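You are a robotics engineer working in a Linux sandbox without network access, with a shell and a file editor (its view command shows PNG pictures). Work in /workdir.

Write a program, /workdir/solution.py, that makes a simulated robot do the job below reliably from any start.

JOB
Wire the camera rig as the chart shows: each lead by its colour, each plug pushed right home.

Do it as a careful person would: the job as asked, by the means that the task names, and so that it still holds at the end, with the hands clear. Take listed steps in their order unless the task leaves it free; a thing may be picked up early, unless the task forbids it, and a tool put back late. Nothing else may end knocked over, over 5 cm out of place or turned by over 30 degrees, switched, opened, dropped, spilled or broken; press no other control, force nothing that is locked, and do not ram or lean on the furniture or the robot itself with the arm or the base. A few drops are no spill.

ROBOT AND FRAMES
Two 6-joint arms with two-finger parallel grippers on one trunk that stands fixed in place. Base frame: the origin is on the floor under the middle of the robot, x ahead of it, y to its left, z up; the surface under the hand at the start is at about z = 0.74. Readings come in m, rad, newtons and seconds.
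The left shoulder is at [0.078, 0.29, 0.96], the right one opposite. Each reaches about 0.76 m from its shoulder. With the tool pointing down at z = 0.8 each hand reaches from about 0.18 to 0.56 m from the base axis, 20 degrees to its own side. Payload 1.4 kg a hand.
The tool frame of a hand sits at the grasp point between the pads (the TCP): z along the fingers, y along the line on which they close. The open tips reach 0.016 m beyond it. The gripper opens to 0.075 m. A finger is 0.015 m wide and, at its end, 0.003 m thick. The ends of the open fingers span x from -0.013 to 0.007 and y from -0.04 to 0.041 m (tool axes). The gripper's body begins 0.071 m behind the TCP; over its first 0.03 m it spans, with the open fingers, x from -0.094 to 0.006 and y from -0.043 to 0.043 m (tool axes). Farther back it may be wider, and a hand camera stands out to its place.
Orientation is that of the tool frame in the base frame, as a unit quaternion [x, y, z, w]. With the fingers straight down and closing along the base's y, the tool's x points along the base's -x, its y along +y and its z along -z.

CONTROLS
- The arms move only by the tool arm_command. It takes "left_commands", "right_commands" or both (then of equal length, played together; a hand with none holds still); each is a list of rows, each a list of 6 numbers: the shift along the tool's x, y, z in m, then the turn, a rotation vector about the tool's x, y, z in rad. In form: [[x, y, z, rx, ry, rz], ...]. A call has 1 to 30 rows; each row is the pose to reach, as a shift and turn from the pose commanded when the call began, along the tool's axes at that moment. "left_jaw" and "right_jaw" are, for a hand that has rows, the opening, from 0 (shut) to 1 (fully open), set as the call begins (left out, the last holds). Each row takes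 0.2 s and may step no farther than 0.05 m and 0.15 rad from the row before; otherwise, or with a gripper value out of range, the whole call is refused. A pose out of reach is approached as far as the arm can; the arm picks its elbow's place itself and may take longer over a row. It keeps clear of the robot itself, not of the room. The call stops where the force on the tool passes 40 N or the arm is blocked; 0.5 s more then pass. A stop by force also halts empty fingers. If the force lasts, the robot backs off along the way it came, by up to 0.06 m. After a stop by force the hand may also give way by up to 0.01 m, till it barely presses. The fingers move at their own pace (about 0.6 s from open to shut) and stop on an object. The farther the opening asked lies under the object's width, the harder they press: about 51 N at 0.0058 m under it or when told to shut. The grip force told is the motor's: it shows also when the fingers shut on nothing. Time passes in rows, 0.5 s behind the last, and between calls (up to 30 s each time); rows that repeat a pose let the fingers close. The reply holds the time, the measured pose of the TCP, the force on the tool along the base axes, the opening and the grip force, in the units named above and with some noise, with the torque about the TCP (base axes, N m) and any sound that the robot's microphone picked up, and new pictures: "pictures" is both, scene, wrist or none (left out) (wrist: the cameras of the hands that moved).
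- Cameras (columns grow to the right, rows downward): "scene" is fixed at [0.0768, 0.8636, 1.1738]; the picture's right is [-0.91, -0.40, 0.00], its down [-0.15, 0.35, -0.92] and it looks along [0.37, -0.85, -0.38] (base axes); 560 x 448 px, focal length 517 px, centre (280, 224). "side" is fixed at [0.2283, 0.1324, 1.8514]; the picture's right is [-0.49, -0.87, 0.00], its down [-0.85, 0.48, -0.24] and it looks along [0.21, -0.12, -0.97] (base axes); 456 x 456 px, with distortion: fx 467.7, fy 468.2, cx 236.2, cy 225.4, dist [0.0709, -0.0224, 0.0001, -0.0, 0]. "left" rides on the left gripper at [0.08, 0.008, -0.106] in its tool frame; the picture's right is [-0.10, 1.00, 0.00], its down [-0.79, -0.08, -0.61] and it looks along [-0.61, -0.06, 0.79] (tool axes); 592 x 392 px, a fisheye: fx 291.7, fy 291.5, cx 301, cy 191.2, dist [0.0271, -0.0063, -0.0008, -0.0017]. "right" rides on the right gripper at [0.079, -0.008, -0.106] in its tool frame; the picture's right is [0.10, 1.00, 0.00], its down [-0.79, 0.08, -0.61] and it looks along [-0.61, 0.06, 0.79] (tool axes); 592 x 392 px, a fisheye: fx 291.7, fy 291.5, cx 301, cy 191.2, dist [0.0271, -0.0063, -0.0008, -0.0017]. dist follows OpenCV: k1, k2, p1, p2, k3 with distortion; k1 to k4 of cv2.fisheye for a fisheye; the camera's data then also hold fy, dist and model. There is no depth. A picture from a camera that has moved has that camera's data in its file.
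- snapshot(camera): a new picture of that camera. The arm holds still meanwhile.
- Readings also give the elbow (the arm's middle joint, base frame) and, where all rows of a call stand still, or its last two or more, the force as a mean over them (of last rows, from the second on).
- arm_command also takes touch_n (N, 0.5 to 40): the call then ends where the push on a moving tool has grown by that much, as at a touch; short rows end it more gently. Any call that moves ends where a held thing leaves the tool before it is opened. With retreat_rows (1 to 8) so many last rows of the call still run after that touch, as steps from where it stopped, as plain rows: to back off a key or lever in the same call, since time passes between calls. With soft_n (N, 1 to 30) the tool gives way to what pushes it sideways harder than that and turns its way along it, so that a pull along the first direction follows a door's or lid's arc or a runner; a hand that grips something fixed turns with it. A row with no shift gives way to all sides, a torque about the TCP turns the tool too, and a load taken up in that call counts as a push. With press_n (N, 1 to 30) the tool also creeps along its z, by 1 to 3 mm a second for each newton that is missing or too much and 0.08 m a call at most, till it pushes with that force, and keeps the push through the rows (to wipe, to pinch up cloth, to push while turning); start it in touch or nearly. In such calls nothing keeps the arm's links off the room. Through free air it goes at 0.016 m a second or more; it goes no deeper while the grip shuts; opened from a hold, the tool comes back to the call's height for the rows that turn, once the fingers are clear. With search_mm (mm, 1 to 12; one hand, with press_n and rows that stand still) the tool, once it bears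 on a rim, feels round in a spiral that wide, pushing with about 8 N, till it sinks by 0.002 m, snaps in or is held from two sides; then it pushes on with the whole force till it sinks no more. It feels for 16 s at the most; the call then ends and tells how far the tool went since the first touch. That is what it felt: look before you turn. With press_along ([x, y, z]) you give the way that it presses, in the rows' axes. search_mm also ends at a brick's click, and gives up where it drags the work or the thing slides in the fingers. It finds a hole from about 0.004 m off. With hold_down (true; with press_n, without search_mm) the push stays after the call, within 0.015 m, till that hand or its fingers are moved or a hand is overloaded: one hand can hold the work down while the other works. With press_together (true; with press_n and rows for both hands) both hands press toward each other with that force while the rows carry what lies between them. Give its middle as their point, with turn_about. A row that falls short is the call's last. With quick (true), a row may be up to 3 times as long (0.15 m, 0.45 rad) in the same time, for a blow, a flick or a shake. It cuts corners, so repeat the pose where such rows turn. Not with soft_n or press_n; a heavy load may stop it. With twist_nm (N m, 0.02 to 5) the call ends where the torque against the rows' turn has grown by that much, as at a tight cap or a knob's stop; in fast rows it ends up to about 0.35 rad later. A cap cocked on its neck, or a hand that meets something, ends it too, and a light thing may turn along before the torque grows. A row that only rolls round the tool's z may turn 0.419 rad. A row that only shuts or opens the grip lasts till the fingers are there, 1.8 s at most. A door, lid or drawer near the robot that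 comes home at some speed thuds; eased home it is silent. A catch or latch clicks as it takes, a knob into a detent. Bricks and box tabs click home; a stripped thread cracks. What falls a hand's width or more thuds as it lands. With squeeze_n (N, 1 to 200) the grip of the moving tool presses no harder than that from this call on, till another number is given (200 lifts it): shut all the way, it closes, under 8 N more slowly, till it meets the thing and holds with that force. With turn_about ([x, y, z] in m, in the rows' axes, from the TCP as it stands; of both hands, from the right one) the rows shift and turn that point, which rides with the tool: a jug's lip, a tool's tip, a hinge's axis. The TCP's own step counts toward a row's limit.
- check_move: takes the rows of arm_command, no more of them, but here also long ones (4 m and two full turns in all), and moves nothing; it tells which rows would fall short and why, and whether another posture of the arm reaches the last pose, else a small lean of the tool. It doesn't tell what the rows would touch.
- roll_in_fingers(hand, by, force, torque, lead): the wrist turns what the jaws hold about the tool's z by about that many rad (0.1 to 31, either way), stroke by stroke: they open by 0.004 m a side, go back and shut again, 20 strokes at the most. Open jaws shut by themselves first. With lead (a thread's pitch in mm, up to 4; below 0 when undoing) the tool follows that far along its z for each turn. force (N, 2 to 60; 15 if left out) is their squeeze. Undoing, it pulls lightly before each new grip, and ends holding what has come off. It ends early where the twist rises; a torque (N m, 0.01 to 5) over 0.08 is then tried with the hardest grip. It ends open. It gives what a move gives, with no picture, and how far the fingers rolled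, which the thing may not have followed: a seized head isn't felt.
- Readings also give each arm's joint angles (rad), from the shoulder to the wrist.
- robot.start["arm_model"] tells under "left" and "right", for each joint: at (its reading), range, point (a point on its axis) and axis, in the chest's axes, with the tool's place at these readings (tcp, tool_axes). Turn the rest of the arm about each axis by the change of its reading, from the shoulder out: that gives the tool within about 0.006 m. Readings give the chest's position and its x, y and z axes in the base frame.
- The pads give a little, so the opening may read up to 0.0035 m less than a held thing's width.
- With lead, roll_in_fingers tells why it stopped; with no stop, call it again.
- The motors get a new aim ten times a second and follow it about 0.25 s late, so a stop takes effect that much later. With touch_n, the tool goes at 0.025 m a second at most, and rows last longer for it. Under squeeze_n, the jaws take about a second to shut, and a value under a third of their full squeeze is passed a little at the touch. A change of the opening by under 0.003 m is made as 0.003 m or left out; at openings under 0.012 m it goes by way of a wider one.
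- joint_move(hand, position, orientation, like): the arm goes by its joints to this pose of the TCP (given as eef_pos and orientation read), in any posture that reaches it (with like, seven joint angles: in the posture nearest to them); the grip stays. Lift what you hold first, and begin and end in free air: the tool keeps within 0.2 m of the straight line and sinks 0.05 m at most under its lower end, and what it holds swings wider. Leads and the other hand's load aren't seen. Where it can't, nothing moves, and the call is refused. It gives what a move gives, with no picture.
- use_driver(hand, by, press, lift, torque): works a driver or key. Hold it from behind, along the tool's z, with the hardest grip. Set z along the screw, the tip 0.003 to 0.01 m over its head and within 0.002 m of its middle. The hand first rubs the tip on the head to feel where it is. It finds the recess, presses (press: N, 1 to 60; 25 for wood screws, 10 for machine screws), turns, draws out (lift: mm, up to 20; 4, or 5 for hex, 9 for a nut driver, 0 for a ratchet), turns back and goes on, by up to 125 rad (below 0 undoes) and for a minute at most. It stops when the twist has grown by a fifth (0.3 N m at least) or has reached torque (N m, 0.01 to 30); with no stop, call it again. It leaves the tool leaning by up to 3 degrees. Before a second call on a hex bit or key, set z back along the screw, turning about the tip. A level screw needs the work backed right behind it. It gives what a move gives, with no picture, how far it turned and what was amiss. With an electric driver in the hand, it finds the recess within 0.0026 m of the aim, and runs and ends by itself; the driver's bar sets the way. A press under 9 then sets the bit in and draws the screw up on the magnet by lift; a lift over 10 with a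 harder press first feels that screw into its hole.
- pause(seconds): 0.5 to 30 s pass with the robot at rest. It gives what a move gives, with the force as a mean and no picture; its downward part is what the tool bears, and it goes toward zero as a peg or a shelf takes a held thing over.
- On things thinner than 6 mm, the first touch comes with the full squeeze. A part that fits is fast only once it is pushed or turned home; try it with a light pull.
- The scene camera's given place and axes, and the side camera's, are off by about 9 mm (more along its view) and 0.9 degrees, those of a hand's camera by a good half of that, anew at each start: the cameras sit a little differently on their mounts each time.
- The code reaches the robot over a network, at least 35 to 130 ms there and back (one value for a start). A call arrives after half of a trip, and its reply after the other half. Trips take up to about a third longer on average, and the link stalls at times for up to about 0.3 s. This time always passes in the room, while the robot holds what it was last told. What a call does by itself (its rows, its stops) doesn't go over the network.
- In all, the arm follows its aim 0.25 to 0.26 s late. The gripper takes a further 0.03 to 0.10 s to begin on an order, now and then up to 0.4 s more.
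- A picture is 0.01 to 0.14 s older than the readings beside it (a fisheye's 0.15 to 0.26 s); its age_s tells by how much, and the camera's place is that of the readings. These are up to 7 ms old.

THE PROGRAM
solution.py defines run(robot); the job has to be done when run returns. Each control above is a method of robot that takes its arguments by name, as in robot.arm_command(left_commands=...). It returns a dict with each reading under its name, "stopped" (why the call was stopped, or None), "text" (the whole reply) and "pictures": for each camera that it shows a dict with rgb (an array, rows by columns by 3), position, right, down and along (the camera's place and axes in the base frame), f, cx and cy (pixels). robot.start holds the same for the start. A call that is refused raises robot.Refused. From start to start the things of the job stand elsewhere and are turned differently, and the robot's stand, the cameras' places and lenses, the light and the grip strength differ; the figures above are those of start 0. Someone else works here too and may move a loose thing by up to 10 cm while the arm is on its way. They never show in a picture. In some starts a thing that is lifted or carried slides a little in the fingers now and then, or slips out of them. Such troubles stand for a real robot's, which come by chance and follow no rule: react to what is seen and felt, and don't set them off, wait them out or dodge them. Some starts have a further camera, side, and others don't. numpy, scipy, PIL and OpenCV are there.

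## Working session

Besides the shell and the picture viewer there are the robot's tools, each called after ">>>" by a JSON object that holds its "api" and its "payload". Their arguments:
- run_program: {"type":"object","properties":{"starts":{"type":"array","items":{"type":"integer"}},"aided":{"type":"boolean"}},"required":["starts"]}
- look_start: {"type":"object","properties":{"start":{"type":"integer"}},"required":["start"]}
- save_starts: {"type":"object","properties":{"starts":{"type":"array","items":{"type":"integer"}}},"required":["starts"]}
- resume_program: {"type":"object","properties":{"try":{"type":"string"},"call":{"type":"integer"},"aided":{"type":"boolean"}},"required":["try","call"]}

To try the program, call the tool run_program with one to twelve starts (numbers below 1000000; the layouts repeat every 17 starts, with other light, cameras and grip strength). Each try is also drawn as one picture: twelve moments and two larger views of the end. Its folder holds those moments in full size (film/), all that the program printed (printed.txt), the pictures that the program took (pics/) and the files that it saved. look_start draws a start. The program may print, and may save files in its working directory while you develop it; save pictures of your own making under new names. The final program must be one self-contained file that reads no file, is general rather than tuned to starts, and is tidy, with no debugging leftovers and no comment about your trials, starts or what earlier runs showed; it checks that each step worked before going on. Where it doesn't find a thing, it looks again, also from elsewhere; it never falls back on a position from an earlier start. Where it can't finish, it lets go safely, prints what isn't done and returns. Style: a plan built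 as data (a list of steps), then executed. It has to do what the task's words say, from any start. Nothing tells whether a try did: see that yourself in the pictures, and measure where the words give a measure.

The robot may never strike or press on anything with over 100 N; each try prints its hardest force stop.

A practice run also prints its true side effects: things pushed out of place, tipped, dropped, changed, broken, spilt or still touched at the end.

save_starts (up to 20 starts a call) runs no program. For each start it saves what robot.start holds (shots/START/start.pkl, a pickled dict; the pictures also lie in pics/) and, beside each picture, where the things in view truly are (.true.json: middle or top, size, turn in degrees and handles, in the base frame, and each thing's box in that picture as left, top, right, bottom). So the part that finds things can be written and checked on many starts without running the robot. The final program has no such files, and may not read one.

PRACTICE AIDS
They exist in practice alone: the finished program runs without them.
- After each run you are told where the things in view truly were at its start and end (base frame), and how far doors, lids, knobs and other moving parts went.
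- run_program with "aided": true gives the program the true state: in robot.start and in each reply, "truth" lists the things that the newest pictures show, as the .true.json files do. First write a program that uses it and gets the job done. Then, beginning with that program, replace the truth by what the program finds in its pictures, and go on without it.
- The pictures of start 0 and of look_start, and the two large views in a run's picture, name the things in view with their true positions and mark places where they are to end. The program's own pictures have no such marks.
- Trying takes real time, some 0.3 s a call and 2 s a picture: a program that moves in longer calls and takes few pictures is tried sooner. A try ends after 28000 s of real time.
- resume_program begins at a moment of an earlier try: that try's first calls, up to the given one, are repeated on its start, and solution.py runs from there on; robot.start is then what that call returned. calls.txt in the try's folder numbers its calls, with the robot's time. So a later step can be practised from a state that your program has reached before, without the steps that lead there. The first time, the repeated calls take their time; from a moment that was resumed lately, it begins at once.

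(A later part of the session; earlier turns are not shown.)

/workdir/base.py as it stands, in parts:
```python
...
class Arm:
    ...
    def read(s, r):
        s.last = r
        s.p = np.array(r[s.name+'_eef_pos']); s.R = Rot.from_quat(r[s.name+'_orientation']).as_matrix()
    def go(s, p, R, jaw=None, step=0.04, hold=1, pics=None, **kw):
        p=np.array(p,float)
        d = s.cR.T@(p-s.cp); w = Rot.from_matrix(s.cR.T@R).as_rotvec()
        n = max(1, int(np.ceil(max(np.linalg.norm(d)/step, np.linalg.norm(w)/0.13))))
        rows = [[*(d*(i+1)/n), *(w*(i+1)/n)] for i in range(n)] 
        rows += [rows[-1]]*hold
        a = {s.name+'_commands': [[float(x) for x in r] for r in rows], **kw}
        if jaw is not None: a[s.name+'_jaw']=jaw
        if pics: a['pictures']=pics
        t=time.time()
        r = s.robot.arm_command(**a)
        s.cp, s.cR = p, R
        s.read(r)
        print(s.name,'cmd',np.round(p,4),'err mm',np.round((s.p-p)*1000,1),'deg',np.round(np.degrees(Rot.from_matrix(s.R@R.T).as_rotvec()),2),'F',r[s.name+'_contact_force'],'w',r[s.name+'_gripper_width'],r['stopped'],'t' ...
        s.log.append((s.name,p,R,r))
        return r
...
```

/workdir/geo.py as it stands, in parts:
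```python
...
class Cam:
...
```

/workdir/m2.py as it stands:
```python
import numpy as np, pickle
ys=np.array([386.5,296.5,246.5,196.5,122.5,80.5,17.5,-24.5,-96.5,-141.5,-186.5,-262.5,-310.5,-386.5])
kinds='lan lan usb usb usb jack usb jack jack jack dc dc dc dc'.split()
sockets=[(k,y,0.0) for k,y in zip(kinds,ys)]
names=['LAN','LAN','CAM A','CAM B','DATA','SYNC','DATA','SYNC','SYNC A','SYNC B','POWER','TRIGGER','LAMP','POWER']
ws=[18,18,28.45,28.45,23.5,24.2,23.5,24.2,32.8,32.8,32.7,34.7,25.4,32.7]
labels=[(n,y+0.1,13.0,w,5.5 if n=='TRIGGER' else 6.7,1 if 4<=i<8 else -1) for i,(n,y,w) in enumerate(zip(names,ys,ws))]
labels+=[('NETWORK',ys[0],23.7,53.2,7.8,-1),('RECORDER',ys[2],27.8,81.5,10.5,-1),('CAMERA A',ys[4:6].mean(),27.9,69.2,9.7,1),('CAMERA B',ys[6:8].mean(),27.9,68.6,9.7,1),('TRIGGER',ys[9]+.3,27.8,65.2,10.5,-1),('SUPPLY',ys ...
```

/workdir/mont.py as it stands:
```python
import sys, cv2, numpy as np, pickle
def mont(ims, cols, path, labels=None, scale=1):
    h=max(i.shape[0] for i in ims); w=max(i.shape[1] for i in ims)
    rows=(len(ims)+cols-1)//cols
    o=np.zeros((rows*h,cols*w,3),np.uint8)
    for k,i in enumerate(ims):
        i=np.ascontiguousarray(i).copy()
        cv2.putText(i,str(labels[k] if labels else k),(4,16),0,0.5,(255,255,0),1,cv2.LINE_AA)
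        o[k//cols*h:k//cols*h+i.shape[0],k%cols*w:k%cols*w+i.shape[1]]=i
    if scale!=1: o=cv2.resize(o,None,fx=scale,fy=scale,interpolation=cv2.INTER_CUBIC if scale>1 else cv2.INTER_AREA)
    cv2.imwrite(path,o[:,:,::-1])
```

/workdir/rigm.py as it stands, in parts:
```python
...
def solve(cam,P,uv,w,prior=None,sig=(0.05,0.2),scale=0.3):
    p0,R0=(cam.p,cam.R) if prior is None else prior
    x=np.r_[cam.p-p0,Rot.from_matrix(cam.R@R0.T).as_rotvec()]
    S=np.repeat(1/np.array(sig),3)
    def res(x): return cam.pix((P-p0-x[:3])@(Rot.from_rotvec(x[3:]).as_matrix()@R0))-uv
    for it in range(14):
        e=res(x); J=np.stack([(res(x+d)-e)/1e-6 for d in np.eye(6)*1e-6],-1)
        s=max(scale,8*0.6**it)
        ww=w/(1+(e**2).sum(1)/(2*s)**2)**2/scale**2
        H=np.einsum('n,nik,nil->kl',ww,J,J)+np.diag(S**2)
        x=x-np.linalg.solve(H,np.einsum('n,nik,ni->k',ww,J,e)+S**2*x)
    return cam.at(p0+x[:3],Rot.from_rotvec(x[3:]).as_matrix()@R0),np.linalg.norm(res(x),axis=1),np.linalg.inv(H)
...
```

View /workdir/start0/pics/000_scene.png

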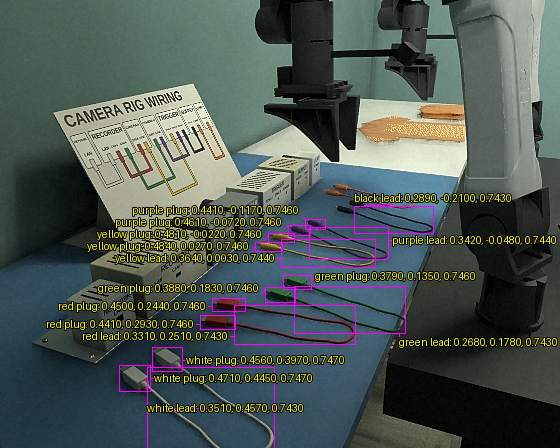

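View /workdir/start0/pics/000_left.png

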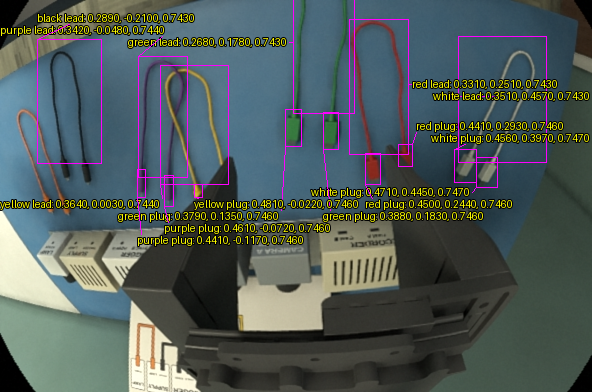

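```bash
cd /workdir; cat trk4.py; python - <<'E'
import pickle, numpy as np
from mont import mont
st,log=pickle.load(open('runs/004_start0/log.pkl','rb'))
ims=[np.rot90(r['pictures'][n],2) if False else np.rot90(r['pictures'][n]['rgb'],2) for n,p,R,r in log if r.get('pictures') and n in r['pictures']]
print(len(ims))
mont([ims[i] for i in (13,17,21,25,29,37)],2,'v/a.png',scale=1.4)
import json
print(open('shots/0/pics/000_left.true.json').read()[:1500] if __import__('os').path.exists('shots/0/pics/000_left.true.json') else __import__('os').listdir('shots/0'))
E
```

```text
from geo import *
from rigm import *
from m2 import *
tex,patches=draw(labels,sockets)
out=[]
for run in ('002','004'):
    log=pickle.load(open(f'runs/{run}_start0/log.pkl','rb'))
    if run=='004': log=log[1]
    for n,p,R,r in log:
        if not r.get('pictures') or n=='snap': continue
        c=Cam(r['pictures'][n]); best=None
        mp=np.array(r[n+'_eef_pos']); y=mp[1]
        if n=='left': dR=Rot.from_rotvec(np.radians([2.1-9.3*y,2.2+2.6*y,0.65])); off=[.535,-0.009+0.04*y,.786]
        else: dR=Rot.from_rotvec(np.radians([-0.5-9.5*y,2.3,-0.3])); off=[.548,0.019+0.036*y,.777]
        dR=dR.as_matrix()
        for dz in (0,-.008,.008):
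          for dy in (0,-.01,.01):
            c0=c.at(dR@(c.p-mp)+mp-off+[0,dy,dz],dR@c.R)
            t=track(c0,tex,patches)
            if t and (best is None or (t[4]<0.5).sum()>(best[4]<0.5).sum()): best=t
            if best and (best[4]<.5).sum()>18: break
        if best and (best[4]<.5).sum()>=10:
            out.append((n,best[0],r[n+'_gripper_width'],best[5]))
        print(n,np.round(p,2),best and ((best[4]<.5).sum(),np.round(np.sqrt(np.diag(best[5]))*1000,1)))
pickle.dump(out,open('trk4.pkl','wb'))
40
{"time_s": 0.0, "things": [{"name": "white lead", "centre": [0.351, 0.457, 0.743], "corners": [[0.431, 0.405, 0.747], [0.446, 0.453, 0.747], [0.292, 0.497, 0.742], [0.274, 0.46, 0.742]], "top_z": 0.747, "box": [458, 36, 546, 162]}, {"name": "white plug", "centre": [0.471, 0.445, 0.747], "size": [0.017, 0.014, 0.056], "yaw": -108.0, "tilt": 90, "foot_top_z": [0.74, 0.754], "box": [476, 157, 497, 187]}, {"name": "white plug", "centre": [0.456, 0.397, 0.747], "size": [0.017, 0.014, 0.056], "yaw": -108.0, "tilt": 90, "foot_top_z": [0.74, 0.754], "box": [454, 149, 476, 182]}, {"name": "red lead", "centre": [0.331, 0.251, 0.743], "corners": [[0.259, 0.221, 0.742], [0.426, 0.24, 0.746], [0.417, 0.289, 0.746], [0.256, 0.261, 0.742]], "top_z": 0.746, "box": [349, 19, 408, 154]}, {"name": "red plug", "centre": [0.441, 0.293, 0.746], "size": [0.017, 0.012, 0.052], "yaw": -80.0, "tilt": 90, "foot_top_z": [0.74, 0.752], "box": [398, 144, 412, 166]}, {"name": "red plug", "centre": [0.45, 0.244, 0.746], "size": [0.017, 0.012, 0.052], "yaw": -80.0, "tilt": 90, "foot_top_z": [0.74, 0.752], "box": [365, 153, 380, 184]}, {"name": "green lead", "centre": [0.268, 0.178, 0.743], "corners": [[0.355, 0.14, 0.746], [0.364, 0.187, 0.746], [0.195, 0.205, 0.742], [0.189, 0.172, 0.742]], "top_z":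 0.746, "box": [293, -31, 354, 113]}, {"name": "green plug", "centre": [0.388, 0.183, 0.746], "size": [0.017, 0.012, 0.052], "yaw": -98.0, "tilt": 90, "foot_top_z": [0.74, 0.752], "box": [323, 112, 338, 149]}, {"
```

View /workdir/v/a.png

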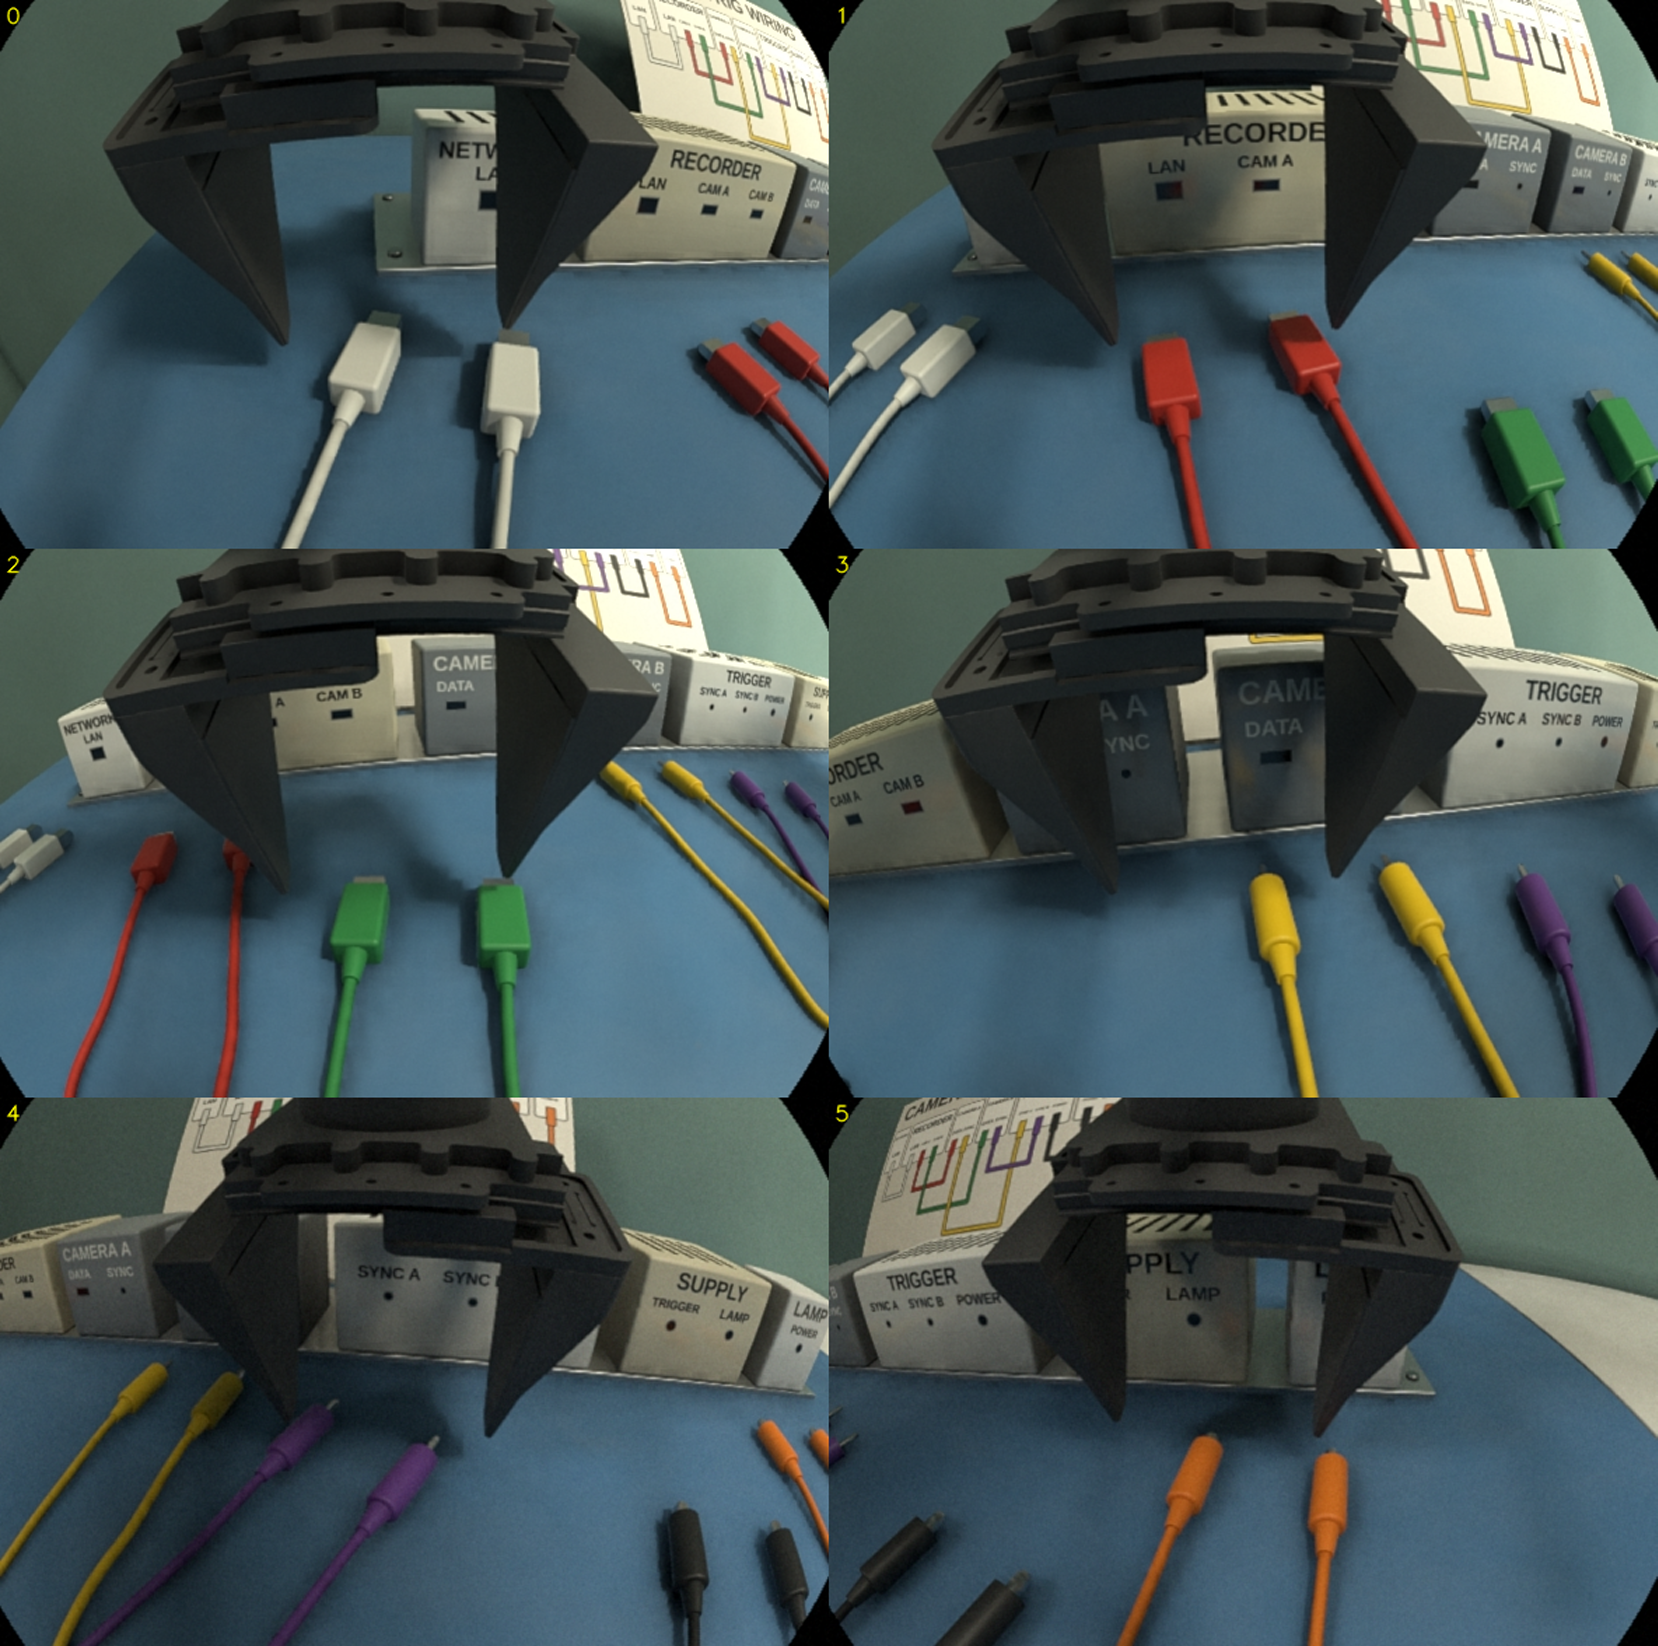

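```bash
cd /workdir; python - <<'E'
import pickle, numpy as np, json, cv2
from geo import *
np.set_printoptions(suppress=True,linewidth=200,precision=3)
st,log=pickle.load(open('runs/004_start0/log.pkl','rb'))
n,p,R,r=log[20]
print({k:v for k,v in r.items() if k not in('pictures','truth')})
print({k:v for k,v in r['pictures'][n].items() if k!='rgb'})
print(st['arm_model']['left'])
out={}
for s in range(17):
    d=pickle.load(open(f'shots/{s}/start.pkl','rb'))
    for n in('left','right'):
        im=d['pictures'][n]['rgb'].astype(np.float32)+1
        sm=cv2.GaussianBlur(im,(0,0),0.8)
        a=np.log(sm[...,0]/sm[...,1]); b=np.log(sm[...,2]/sm[...,1])
        m=(abs(a+.36)<.15)&(abs(b-.2)<.12); m[220:]=0
        tab=np.median(sm[m],0)
        out.setdefault('table',[]).append(tab)
E
```

```text
{'stopped': None, 'text': "t: 45.0\nleft_eef_pos: [0.4743, 0.4429, 0.7793]\nleft_orientation: [0.003, 0.978, -0.007, 0.21]\nleft_contact_force: [1.7, 0.1, -1.3]\nleft_mean force: [1.47, 0.69, -0.75]\nleft_ft_torque: [-0.05, -0.01, 0.03]\nleft_gripper_width: 0.075\nleft_grasp_force: 0.0\nleft_joint angles: [-0.36, 0.661, 0.0, 1.791, 0.297, 1.412, -0.335]\nleft_elbow: [0.23, 0.364, 1.1681]\nright_eef_pos: [0.3569, -0.2998, 0.855]\nright_orientation: [-0.003, 0.992, 0.003, 0.126]\nright_contact_force: [-0.5, 0.5, -1.5]\nright_mean force: [0.17, 0.15, -0.73]\nright_ft_torque: [0.02, 0.03, -0.03]\nright_gripper_width: 0.075\nright_grasp_force: 0.1\nright_joint angles: [-0.002, 0.148, 0.0, 2.169, 0.572, 1.564, -0.009]\nright_elbow: [0.1191, -0.3001, 1.2208]\nleft joints allow a turn about the tool's z of: [1.745, -2.443]\nchest position: [-0.0001, -0.0, 0.9599]\nchest axes: [[1.0, 0.0, 0.0], [0.0, 1.0, 0.0], [0.0, 0.0, 1.0]]", 't': 45.0, 'left_eef_pos': [0.4743, 0.4429, 0.7793], 'left_orientation':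 [0.003, 0.978, -0.007, 0.21], 'left_contact_force': [1.7, 0.1, -1.3], 'left_mean force': [1.47, 0.69, -0.75], 'left_ft_torque': [-0.05, -0.01, 0.03], 'left_gripper_width': 0.075, 'left_grasp_force': 0.0, 'left_joint angles': [-0.36, 0.661, 0.0, 1.791, 0.297, 1.412, -0.335], 'left_elbow': [0.23, 0.364, 1.1681], 'right_eef_pos': [0.3569, -0.2998, 0.855], 'right_orientation': [-0.003, 0.992, 0.003, 0.126], 'right_contact_force': [-0.5, 0.5, -1.5], 'right_mean force': [0.17, 0.15, -0.73], 'right_ft_torque': [0.02, 0.03, -0.03], 'right_gripper_width': 0.075, 'right_grasp_force': 0.1, 'right_joint angles': [-0.002, 0.148, 0.0, 2.169, 0.572, 1.564, -0.009], 'right_elbow': [0.1191, -0.3001, 1.2208], "left joints allow a turn about the tool's z of": [1.745, -2.443], 'chest position': [-0.0001, -0.0, 0.9599], 'chest axes': [[1.0, 0.0, 0.0], [0.0, 1.0, 0.0], [0.0, 0.0, 1.0]]}
{'position': array([0.359, 0.453, 0.844]), 'right': array([0.097, 0.995, 0.027]), 'down': array([ 0.467, -0.069,  0.882]), 'along': array([ 0.879, -0.073, -0.471]), 'f': 291.7, 'cx': 301.0, 'cy': 191.2, 'fy': 291.5, 'dist': array([ 0.027, -0.006, -0.001, -0.002]), 'model': 'fisheye', 'age_s': 0.223}
{'at': [0.4955, 0.1871, 0.0, 1.56521, 1.38125, 1.56242, 0.49393], 'range': [[-2.58309, 3.01942], [-1.53589, 2.05949], [0.0, 0.0], [0.03491, 3.05433], [-1.53589, 1.53589], [0.03491, 3.10669], [-2.05949, 2.05949]], 'point': [[0.06, 0.3, -0.0409], [0.0776, 0.2905, 0.0], [0.0776, 0.2905, 0.0], [0.1208, 0.2671, 0.2594], [0.3423, 0.1474, 0.2741], [0.3776, 0.1284, 0.2005], [0.343, 0.1468, 0.1648]], 'axis': [[0.0, 0.0, -1.0], [0.4754, 0.8798, 0.0], [0.0, 0.0, 0.0], [0.4754, 0.8798, 0.0], [0.4754, 0.8798, 0.0], [0.8797, -0.4754, 0.0079], [-0.003, 0.0111, 0.9999]], 'slides': [False, False, False, False, False, False, False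], 'tcp': [0.2994, 0.1454, 0.0337], 'tool_axes': [[-1.0, 0.0015, -0.003], [0.0015, 0.9999, -0.0111], [0.003, -0.0111, -0.9999]]}
```

```bash
cd /workdir; python - <<'E'
import pickle, numpy as np, json, cv2
from geo import *
np.set_printoptions(suppress=True,linewidth=200,precision=7)
st,log=pickle.load(open('runs/004_start0/log.pkl','rb'))
for k in (20,21,22):
    n,p,R,r=log[k]
    print({k:v for k,v in r['pictures'][n].items() if k!='rgb'})
    c=Cam(r['pictures'][n]); T=Rot.from_quat(r[n+'_orientation']).as_matrix()
    print(T.T@(c.p-r[n+'_eef_pos']), (T.T@c.R).T.ravel())
np.set_printoptions(suppress=True,linewidth=200,precision=2)
# colour clusters relative to the table
from mont import mont
ims=[]
for s in range(17):
    d=pickle.load(open(f'shots/{s}/start.pkl','rb'))
    for n in('left','right'):
        im=d['pictures'][n]['rgb'].astype(np.float32)+1
        sm=cv2.GaussianBlur(im,(0,0),0.8)
        a=np.log(sm[...,0]/sm[...,1]); b=np.log(sm[...,2]/sm[...,1])
        m=(abs(a+.36)<.15)&(abs(b-.2)<.12); m[220:]=0
        tab=np.median(sm[m],0)
        if s<8: ims.append(np.clip(im[:250]/tab*[63,90,110],0,255).astype(np.uint8))
        print(s,n,tab,end=' | ')
    print()
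mont(ims,3,'v/a.png')
E
```

```text
{'position': array([0.3586, 0.453 , 0.8442]), 'right': array([0.0971, 0.9949, 0.0268]), 'down': array([ 0.4669, -0.0693,  0.8816]), 'along': array([ 0.879 , -0.073 , -0.4713]), 'f': 291.7, 'cx': 301.0, 'cy': 191.2, 'fy': 291.5, 'dist': array([ 0.0271, -0.0063, -0.0008, -0.0017]), 'model': 'fisheye', 'age_s': 0.223}
[ 0.0788853  0.0082741 -0.1068136] [-0.0965976  0.9953234  0.0005222 -0.7878739 -0.0761437 -0.6111111 -0.6082134 -0.0594433  0.7915446]
{'position': array([0.3693, 0.3848, 0.8688]), 'right': array([-0.5661,  0.8242,  0.0178]), 'down': array([0.5053, 0.3298, 0.7974]), 'along': array([ 0.6513,  0.4603, -0.6032]), 'f': 291.7, 'cx': 301.0, 'cy': 191.2, 'fy': 291.5, 'dist': array([ 0.0271, -0.0063, -0.0008, -0.0017]), 'model': 'fisheye', 'age_s': 0.245}
[ 0.078855   0.0078525 -0.1064002] [-0.0963984  0.9953421 -0.0012454 -0.7874886 -0.077033  -0.6114962 -0.6087439 -0.0579665  0.7912464]
{'position': array([0.3711, 0.4532, 0.8944]), 'right': array([0.0852, 0.9963, 0.0048]), 'down': array([ 0.7863, -0.0701,  0.6139]), 'along': array([ 0.612 , -0.0486, -0.7894]), 'f': 291.7, 'cx': 301.0, 'cy': 191.2, 'fy': 291.5, 'dist': array([ 0.0271, -0.0063, -0.0008, -0.0017]), 'model': 'fisheye', 'age_s': 0.233}
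[ 0.0788985  0.0081325 -0.1069721] [-0.0951514  0.9954615  0.0015926 -0.7879989 -0.0743433 -0.6111717 -0.6082795 -0.0594088  0.7914964]
0 left [ 68.86  98.13 114.31] | 0 right [ 84.17 118.81 142.78] | 
1 left [ 70.22  94.98 112.5 ] | 1 right [ 78.02 112.13 131.35] | 
2 left [ 58.95  85.94 104.43] | 2 right [ 65.32  96.25 120.44] | 
3 left [ 74.56 107.49 129.96] | 3 right [ 69.32 104.88 129.08] | 
4 left [ 73.61 106.55 131.82] | 4 right [ 79.18 118.57 145.83] | 
5 left [ 92.86 129.07 151.25] | 5 right [ 94.93 129.56 149.23] | 
6 left [ 87.15 117.7  135.88] | 6 right [ 83.98 113.77 131.37] | 
7 left [ 83.53 125.36 164.  ] | 7 right [ 75.79 114.   151.9 ] | 
8 left [ 64.79  92.32 111.36] | 8 right [ 68.92  96.59 115.53] | 
9 left [ 69.32  96.62 115.16] | 9 right [ 61.33  86.85 104.8 ] | 
10 left [54.84 78.85 98.11] | 10 right [ 58.46  85.26 105.91] | 
11 left [ 80.39 119.38 146.1 ] | 11 right [102.64 146.88 176.42] | 
12 left [ 58.32  87.72 116.58] | 12 right [ 75.99 109.22 140.01] | 
13 left [ 56.83  83.78 104.59] | 13 right [ 54.48  80.87 103.43] | 
14 left [ 60.92  90.15 115.05] | 14 right [ 56.07  84.25 108.43] | 
15 left [ 78.32 111.24 132.16] | 15 right [ 79.32 109.83 127.99] | 
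16 left [ 82.84 120.17 146.13] | 16 right [ 88.49 124.12 143.85] | 
```

View /workdir/v/a.png

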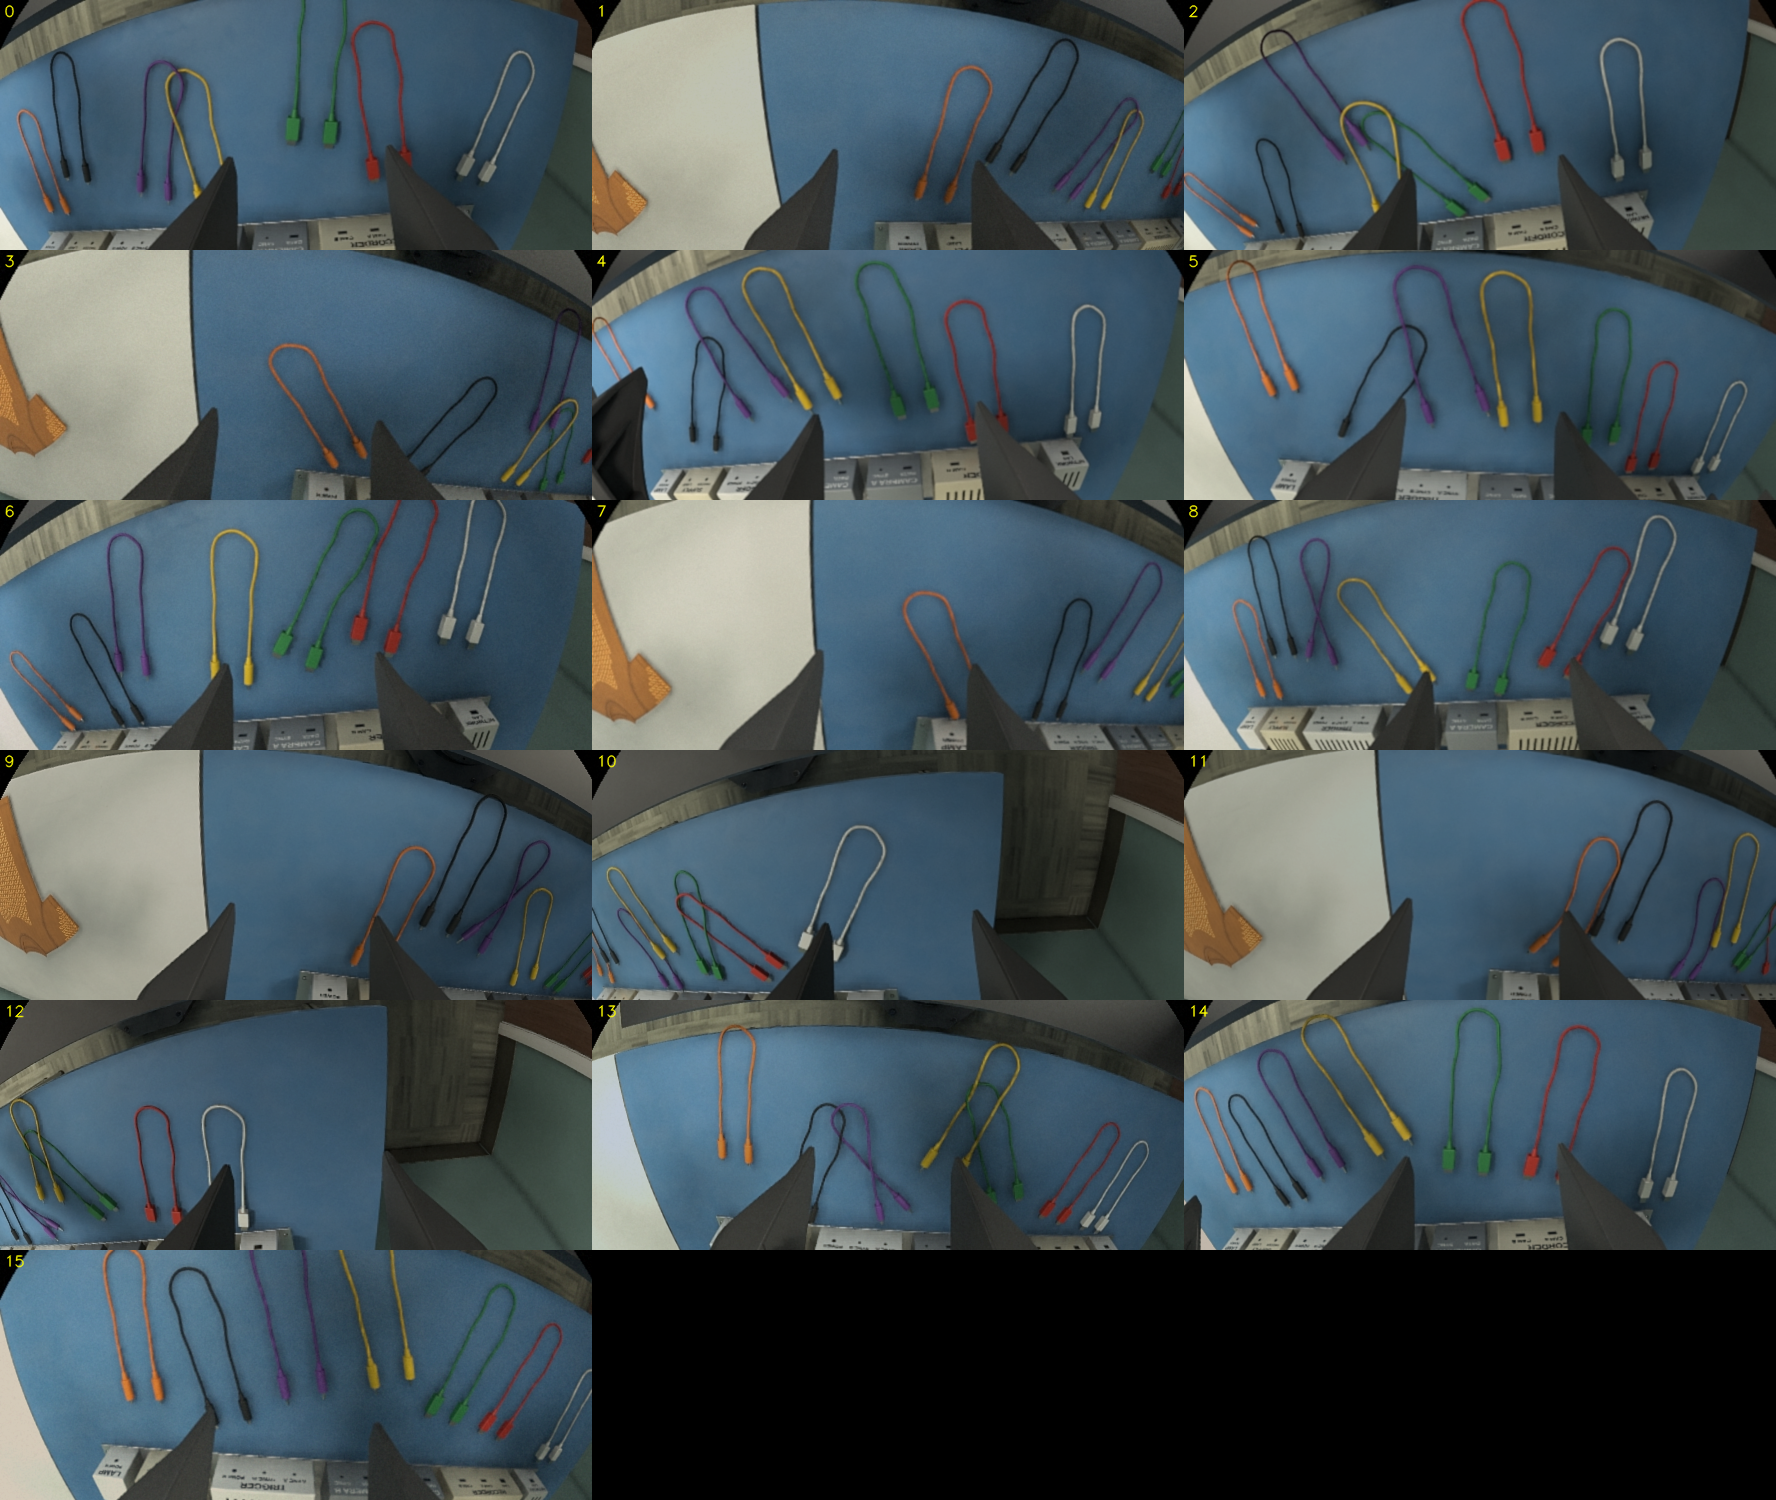

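```bash
cd /workdir; python - <<'E'
import pickle, numpy as np, cv2
from geo import *
np.set_printoptions(suppress=True,linewidth=200,precision=2)
D=pickle.load(open('trk4.pkl','rb'))
px=[]
for n,c,w,_ in D:
    im=c.rgb.astype(np.float32)+1
    sm=cv2.GaussianBlur(im,(0,0),0.8)
    a=np.log(sm[...,0]/sm[...,1]); b=np.log(sm[...,2]/sm[...,1])
    m=(abs(a+.36)<.15)&(abs(b-.2)<.12); m[220:]=0
    tab=np.median(sm[m],0); v=sm/tab*[63,90,110]
    m=((abs(a-np.log(tab[0]/tab[1]))>.18)|(abs(b-np.log(tab[2]/tab[1]))>.15)).astype(np.uint8); m[150:]=0; m[:,:90]=0; m[:,-90:]=0
    m=cv2.erode(m,np.ones((7,7)))
    px.append(v[m>0])
px=np.vstack(px); print(len(px))
f=np.c_[np.log(px[:,0]/px[:,1]),np.log(px[:,2]/px[:,1]),0.4*np.log(px.mean(1)/88)].astype(np.float32)
_,l,cen=cv2.kmeans(f,14,None,(3,50,1e-4),5,cv2.KMEANS_PP_CENTERS)
for k in range(14):
    s=l[:,0]==k; print(k,s.sum(),px[s].mean(0).round(),cen[k],f[s].std(0))
im=np.full((700,700,3),255,np.uint8)
for (a,b,_),p in zip(f[::3],px[::3]): cv2.circle(im,(int(250+a*200),int(250-b*250)),1,tuple(int(x) for x in np.clip(p[::-1],0,255)),-1)
cv2.circle(im,(int(250-.36*200),int(250-.2*250)),5,(0,0,0))
cv2.imwrite('v/a.png',im)
E
```

```text
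142894
0 13459 [43. 96. 52.] [-0.81 -0.61 -0.14] [0.06 0.04 0.07]
1 17670 [139.  43.  33.] [ 1.18 -0.25 -0.09] [0.05 0.04 0.06]
2 11238 [174.  93.  34.] [ 0.63 -1.    0.05] [0.03 0.07 0.05]
3 10196 [46. 48. 45.] [-0.04 -0.07 -0.28] [0.07 0.06 0.12]
4 6985 [50. 34. 67.] [ 0.38  0.67 -0.23] [0.07 0.07 0.08]
5 10619 [149. 123.  25.] [ 0.19 -1.59  0.04] [0.01 0.1  0.1 ]
6 22336 [164. 162. 147.] [ 0.01 -0.09  0.22] [0.04 0.02 0.09]
7 10468 [ 81.  55. 101.] [ 0.39  0.61 -0.05] [0.05 0.06 0.06]
8 7982 [165.  94.  43.] [ 0.57 -0.78  0.05] [0.05 0.09 0.05]
9 8364 [146. 122.  33.] [ 0.18 -1.32  0.04] [0.02 0.11 0.1 ]
10 3615 [65. 22. 21.] [ 1.08 -0.05 -0.37] [0.13 0.1  0.08]
11 2577 [14. 38. 25.] [-1.01 -0.4  -0.51] [0.11 0.15 0.1 ]
12 9884 [134.  50.  43.] [ 0.99 -0.16 -0.06] [0.09 0.05 0.06]
13 7501 [ 60. 112.  66.] [-0.64 -0.53 -0.05] [0.08 0.05 0.05]
```

View /workdir/v/a.png

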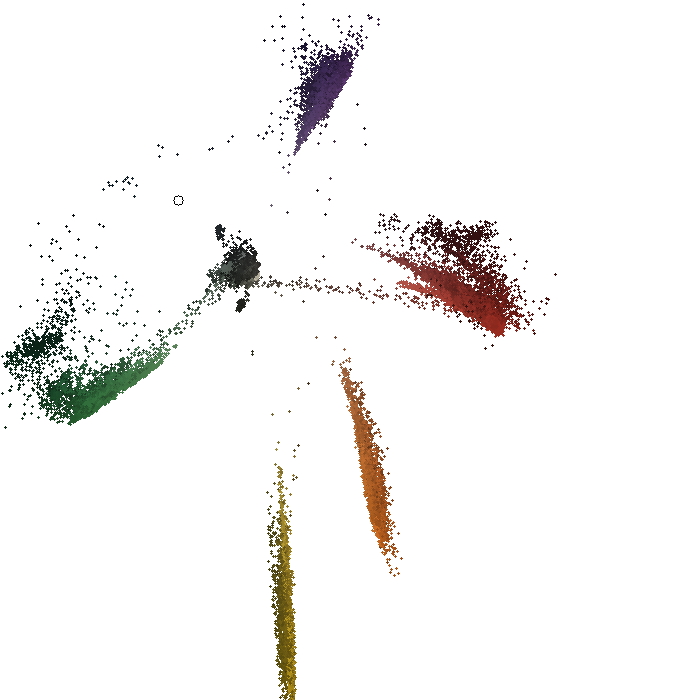

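```bash
cd /workdir; cat > lib.py <<'E'
"""Wires the camera rig: seven leads, fourteen plugs.

Everything is worked out in the rig's frame: the origin lies in the middle of the
devices' fronts at socket height, x points into the fronts, y to the left, z up.
"""
import itertools

import cv2
import numpy as np
from scipy.ndimage import gaussian_filter1d
from scipy.spatial.transform import Rotation

MM = 0.001
DEG = np.pi / 180

# ------------------------------------------------------------------ geometry


def rotation(vector):
    return cv2.Rodrigues(np.asarray(vector, float))[0]


def skew(v):
    return np.array([[0, -v[2], v[1]], [v[2], 0, -v[0]], [-v[1], v[0], 0]])


class Pose:
    """A rigid frame: origin p and axes R (as columns)."""

    def __init__(self, p=(0, 0, 0), R=np.eye(3)):
        self.p, self.R = np.array(p, float), R

    def __matmul__(self, other):
        if isinstance(other, Pose):
            return Pose(self.p + self.R @ other.p, self.R @ other.R)
        return np.asarray(other) @ self.R.T + self.p

    def inv(self):
        return Pose(-self.R.T @ self.p, self.R.T)

    def nudged(self, step):
        """Shifted by step[:3] and turned about its own origin by step[3:]."""
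        return Pose(self.p + step[:3], rotation(step[3:]) @ self.R)

    def shifted(self, x=0.0, y=0.0, z=0.0):
        return Pose(self.p + (x, y, z), self.R)

    def minus(self, other):
        return np.r_[self.p - other.p, Rotation.from_matrix(self.R @ other.R.T).as_rotvec()]

    @property
    def yaw(self):
        return np.arctan2(-self.R[0, 1], self.R[1, 1])


def flat_pose(p, yaw=0.0):
    return Pose(p, rotation((0, 0, yaw)))


def tool_pose(p, yaw=0.0, tilt=0.0):
    """Fingers down and leaning forward by tilt, closing across the heading yaw."""
    return Pose(p, rotation((0, 0, yaw)) @ rotation((0, -tilt, 0)) @ np.diag([-1.0, 1.0, -1.0]))


class Lens:
    """The fisheye of a hand camera; points are in the camera's own axes."""

    def __init__(self, picture):
        self.f = np.array([picture["f"], picture.get("fy", picture["f"])])
        self.centre = np.array([picture["cx"], picture["cy"]])
        self.k = np.asarray(picture["dist"], float)

    def pixels(self, q):
        r = np.hypot(q[..., 0], q[..., 1]) + 1e-12
        t = np.arctan2(r, q[..., 2])
        s, k = t * t, self.k
        bent = t * (1 + s * (k[0] + s * (k[1] + s * (k[2] + s * k[3]))))
        return q[..., :2] * (bent / r)[..., None] * self.f + self.centre

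    def slopes(self, q):
        """How the pixels change with the points: n x 2 x 3."""
        here = self.pixels(q)
        return np.stack([(self.pixels(q + d) - here) / 1e-6 for d in np.eye(3) * 1e-6], -1)

    def motion_slopes(self, camera, points, pivot):
        """How the pixels of points change as they shift and turn about pivot: n x 2 x 6."""
        shift = self.slopes(camera.inv() @ points) @ camera.R.T
        return np.concatenate([shift, np.cross((points - pivot)[:, None], shift)], -1)


def sample(image, uv, mode=cv2.INTER_CUBIC):
    uv = np.asarray(uv, np.float32)
    if uv.ndim == 2:
        return cv2.remap(image, uv[:, None], None, mode)[:, 0]
    return cv2.remap(image, uv, None, mode)


def find_edges(image, uv, normals, reach):
    """Offset along each normal of the steepest fall of the image, and its strength.

    In an image of several channels any change counts as a fall.
    """
    t = np.arange(-reach - 2, reach + 2.01, 0.25)
    line = uv[:, None] + t[None, :, None] * normals[:, None]
    side = 0.7 * normals[:, None, ::-1] * [1, -1]
    profile = sum(sample(image, line + k * side) for k in (-1, 0, 1)) / 3
    fall = -4 * gaussian_filter1d(profile, 2.0, axis=1, order=1)
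    if fall.ndim == 3:
        fall = np.linalg.norm(fall, axis=2)
    i, rows = fall[:, 8:-8].argmax(1) + 8, np.arange(len(uv))
    a, b, c = fall[rows, i - 1], fall[rows, i], fall[rows, i + 1]
    offset = t[i] + 0.25 * np.clip(0.5 * (a - c) / np.minimum(a + c - 2 * b, -1e-6), -1, 1)
    return offset, np.where((i > 8) & (i < len(t) - 9), b, 0)


# ------------------------------------------------------------------- the rig

TABLE_Z = -42.0 * MM

# name: kind, y in mm, width of its lettering in mm
SOCKETS = {
    "NETWORK/LAN": ("lan", 386.5, 18.0),
    "RECORDER/LAN": ("lan", 296.5, 18.0),
    "RECORDER/CAM A": ("usb", 246.5, 28.45),
    "RECORDER/CAM B": ("usb", 196.5, 28.45),
    "CAMERA A/DATA": ("usb", 122.5, 23.5),
    "CAMERA A/SYNC": ("jack", 80.5, 24.2),
    "CAMERA B/DATA": ("usb", 17.5, 23.5),
    "CAMERA B/SYNC": ("jack", -24.5, 24.2),
    "TRIGGER/SYNC A": ("jack", -96.5, 32.8),
    "TRIGGER/SYNC B": ("jack", -141.5, 32.8),
    "TRIGGER/POWER": ("dc", -186.5, 32.7),
    "SUPPLY/TRIGGER": ("dc", -262.5, 34.7),
    "SUPPLY/LAMP": ("dc", -310.5, 25.4),
    "LAMP/POWER": ("dc", -386.5, 32.7),
}
# name: y, z, width and height of its title in mm, light (1) or dark (-1) lettering
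DEVICES = {
    "NETWORK": (386.5, 23.7, 53.2, 7.8, -1),
    "RECORDER": (246.5, 27.8, 81.5, 10.5, -1),
    "CAMERA A": (101.5, 27.9, 69.2, 9.7, 1),
    "CAMERA B": (-3.5, 27.9, 68.6, 9.7, 1),
    "TRIGGER": (-141.2, 27.8, 65.2, 10.5, -1),
    "SUPPLY": (-286.5, 27.8, 55.5, 10.5, -1),
    "LAMP": (-386.5, 27.9, 40.8, 10.7, -1),
}
HOLES = {"lan": (13.3, 9.5), "usb": (13.5, 6.0), "jack": (4.8,), "dc": (6.8,)}

# letter: advance, left and right bearing, in thousandths of the type size
GLYPHS = {
    "A": (722, 25, 25), "B": (722, 67, 44), "C": (722, 41, 24), "D": (722, 67, 42),
    "E": (667, 67, 38), "G": (778, 41, 57), "I": (278, 67, 67), "K": (722, 67, 10),
    "L": (611, 67, 30), "M": (833, 67, 67), "N": (722, 67, 67), "O": (778, 41, 41),
    "P": (667, 67, 33), "R": (722, 67, 20), "S": (667, 29, 36), "T": (611, 11, 11),
    "U": (722, 60, 62), "W": (944, 0, 0), "Y": (667, 17, 17), " ": (278, 0, 0),
}
KERNING = {" A": -37, "AT": -74, "TA": -74, "LY": -92}


def lettering(text):
    """The text in bold sans capitals, cropped to its ink."""
    strip, x = np.zeros((69, 100 * len(text)), np.float32), 0
    for i, letter in enumerate(text):
        advance, left, right = GLYPHS[letter]
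        if letter != " ":
            ink = np.zeros((160, 200), np.uint8)
            cv2.putText(ink, letter, (30, 120), cv2.FONT_HERSHEY_SIMPLEX, 3.0, 255, 14, cv2.LINE_AA)
            u, v, w, h = cv2.boundingRect(ink)
            a, b = round((x + left) / 10), round((x + advance - right) / 10)
            glyph = cv2.resize(ink[v:v + h, u:u + w], (b - a, 69), interpolation=cv2.INTER_AREA)
            strip[:, a:b] = np.maximum(strip[:, a:b], glyph / 255)
        x += advance + KERNING.get(text[i:i + 2], 0)
    inked = np.flatnonzero(strip.any(0))
    return strip[:, inked[0]:inked[-1] + 1]


def summit(scores):
    """Column, row and height of the best score, or None if it lies on the border."""
    _, top, _, (x, y) = cv2.minMaxLoc(scores)
    if not (0 < x < scores.shape[1] - 1 and 0 < y < scores.shape[0] - 1):
        return None
    n = scores[y - 1:y + 2, x - 1:x + 2].astype(float)
    mixed = (n[2, 2] + n[0, 0] - n[0, 2] - n[2, 0]) / 4
    curve = np.array([[n[1, 2] + n[1, 0] - 2 * top, mixed], [mixed, n[2, 1] + n[0, 1] - 2 * top]])
    if np.linalg.det(curve) <= 0:
        return None
    slope = np.array([n[1, 2] - n[1, 0], n[2, 1] - n[0, 1]]) / 2
    dx, dy = np.clip(-np.linalg.solve(curve, slope), -1, 1)
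    return x + dx, y + dy, top


class Front:
    """A drawing of the rig's front, cut into patches that can be found in pictures."""

    CELL, LEFT, TOP = 0.5, 450.0, 54.0
    SHAPE = (200, 1800)

    def __init__(self):
        self.patches = []
        fine = np.zeros((4 * self.SHAPE[0], 4 * self.SHAPE[1]), np.float32)
        for name, (y, z, width, height, shade) in DEVICES.items():
            self._write(fine, name, y, z, width, height, shade, -0.5)
        for name, (kind, y, width) in SOCKETS.items():
            device, label = name.split("/")
            height = 5.5 if label == "TRIGGER" else 6.7
            self._write(fine, label, y + 0.1, 13.0, width, height, DEVICES[device][4], 0.0)
            self._punch(fine, y, HOLES[kind])
        self.drawing = cv2.resize(fine, self.SHAPE[::-1], interpolation=cv2.INTER_AREA)
        self.points = np.array([patch[:3] for patch in self.patches]) * MM

    def _fine_place(self, y, z):
        return (self.LEFT - y) * 4 / self.CELL + 1.5, (self.TOP - z) * 4 / self.CELL + 1.5

    def _write(self, fine, text, y, z, width, height, shade, x):
        ink = lettering(text)
        (u, v), (rows, columns) = self._fine_place(y, z), ink.shape
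        su, sv = width * 4 / self.CELL / columns, height * 4 / self.CELL / rows
        warp = np.array([[su, 0, u - su * (columns - 1) / 2], [0, sv, v - sv * (rows - 1) / 2]])
        fine += shade * cv2.warpAffine(ink, warp, fine.shape[::-1])
        n = max(1, round(width / 13))
        for j in range(n):
            self.patches.append((x, y + width * (0.5 - (j + 0.5) / n), z, width / n / 2 + 1.5, height / 2 + 2))

    def _punch(self, fine, y, size):
        u, v = self._fine_place(y, 0.0)
        u0, v0 = int(u) - 80, int(v) - 60
        du, dv = np.meshgrid(np.arange(160) + u0 - u, np.arange(120) + v0 - v)
        half = np.array(size) * 2 / self.CELL + 0.5
        if len(size) == 1:
            hole = np.clip(half[0] - np.hypot(du, dv), 0, 1)
        else:
            hole = np.clip(half[0] - abs(du), 0, 1) * np.clip(half[1] - abs(dv), 0, 1)
        fine[v0:v0 + 120, u0:u0 + 160] -= hole
        self.patches.append((0.0, y, 0.0, size[0] / 2 + 3.5, size[-1] / 2 + 3.5))

    def match(self, view, camera, reach):
        """Rig points, the pixels where they are seen and weights, searched within reach mm."""
        rows, columns = self.SHAPE
        y, z = np.meshgrid(self.LEFT - (4 * np.arange(columns // 4) + 1.5) * self.CELL,
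                           self.TOP - (4 * np.arange(rows // 4) + 1.5) * self.CELL)
        uv = view.project(np.stack([0 * y, y, z], -1) * MM, camera).astype(np.float32)
        uv = cv2.resize(uv, (columns, rows))
        flat, free = sample(view.gray, uv), sample(view.free, uv, cv2.INTER_NEAREST)
        found, r = [], int(reach / self.CELL)
        for i, (_, y, z, half_w, half_h) in enumerate(self.patches):
            u, v = round((self.LEFT - y) / self.CELL), round((self.TOP - z) / self.CELL)
            a, b = int(half_w / self.CELL), int(half_h / self.CELL)
            su, sv = np.linalg.norm(uv[v, u + 1] - uv[v, u]), np.linalg.norm(uv[v + 1, u] - uv[v, u])
            if min(su, sv) < 0.55 * self.CELL or free[v - b:v + b + 1, u - a:u + a + 1].mean() < 0.97:
                continue
            pattern = self.drawing[v - b - 8:v + b + 9, u - a - 8:u + a + 9]
            pattern = cv2.GaussianBlur(pattern, (0, 0), 0.8 / su, sigmaY=0.8 / sv)[8:-8, 8:-8]
            window = flat[v - b - r:v + b + r + 1, u - a - r:u + a + r + 1]
            peak = summit(cv2.matchTemplate(window, pattern, cv2.TM_CCOEFF_NORMED))
            if peak and peak[2] > 0.6:
                found.append((i, y - (peak[0] - r) * self.CELL, z - (peak[1] - r) * self.CELL, peak[2]))
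        found = np.array(found).reshape(-1, 4)
        seen = view.project(np.c_[0 * found[:, 0], found[:, 1:3]] * MM, camera)
        return self.points[found[:, 0].astype(int)], seen, ((found[:, 3] - 0.5) / 0.4) ** 2

    def track(self, view, expected, spread, reaches=(8, 3, 2), start=None):
        """The camera's pose, its covariance and the number of patches that agree."""
        camera, prior, noise = start or expected, np.linalg.inv(spread), 0.3
        covariance, agreeing = spread, 0
        for reach in reaches:
            points, seen, weights = self.match(view, camera, reach)
            if len(points) < 4:
                return expected, spread, 0
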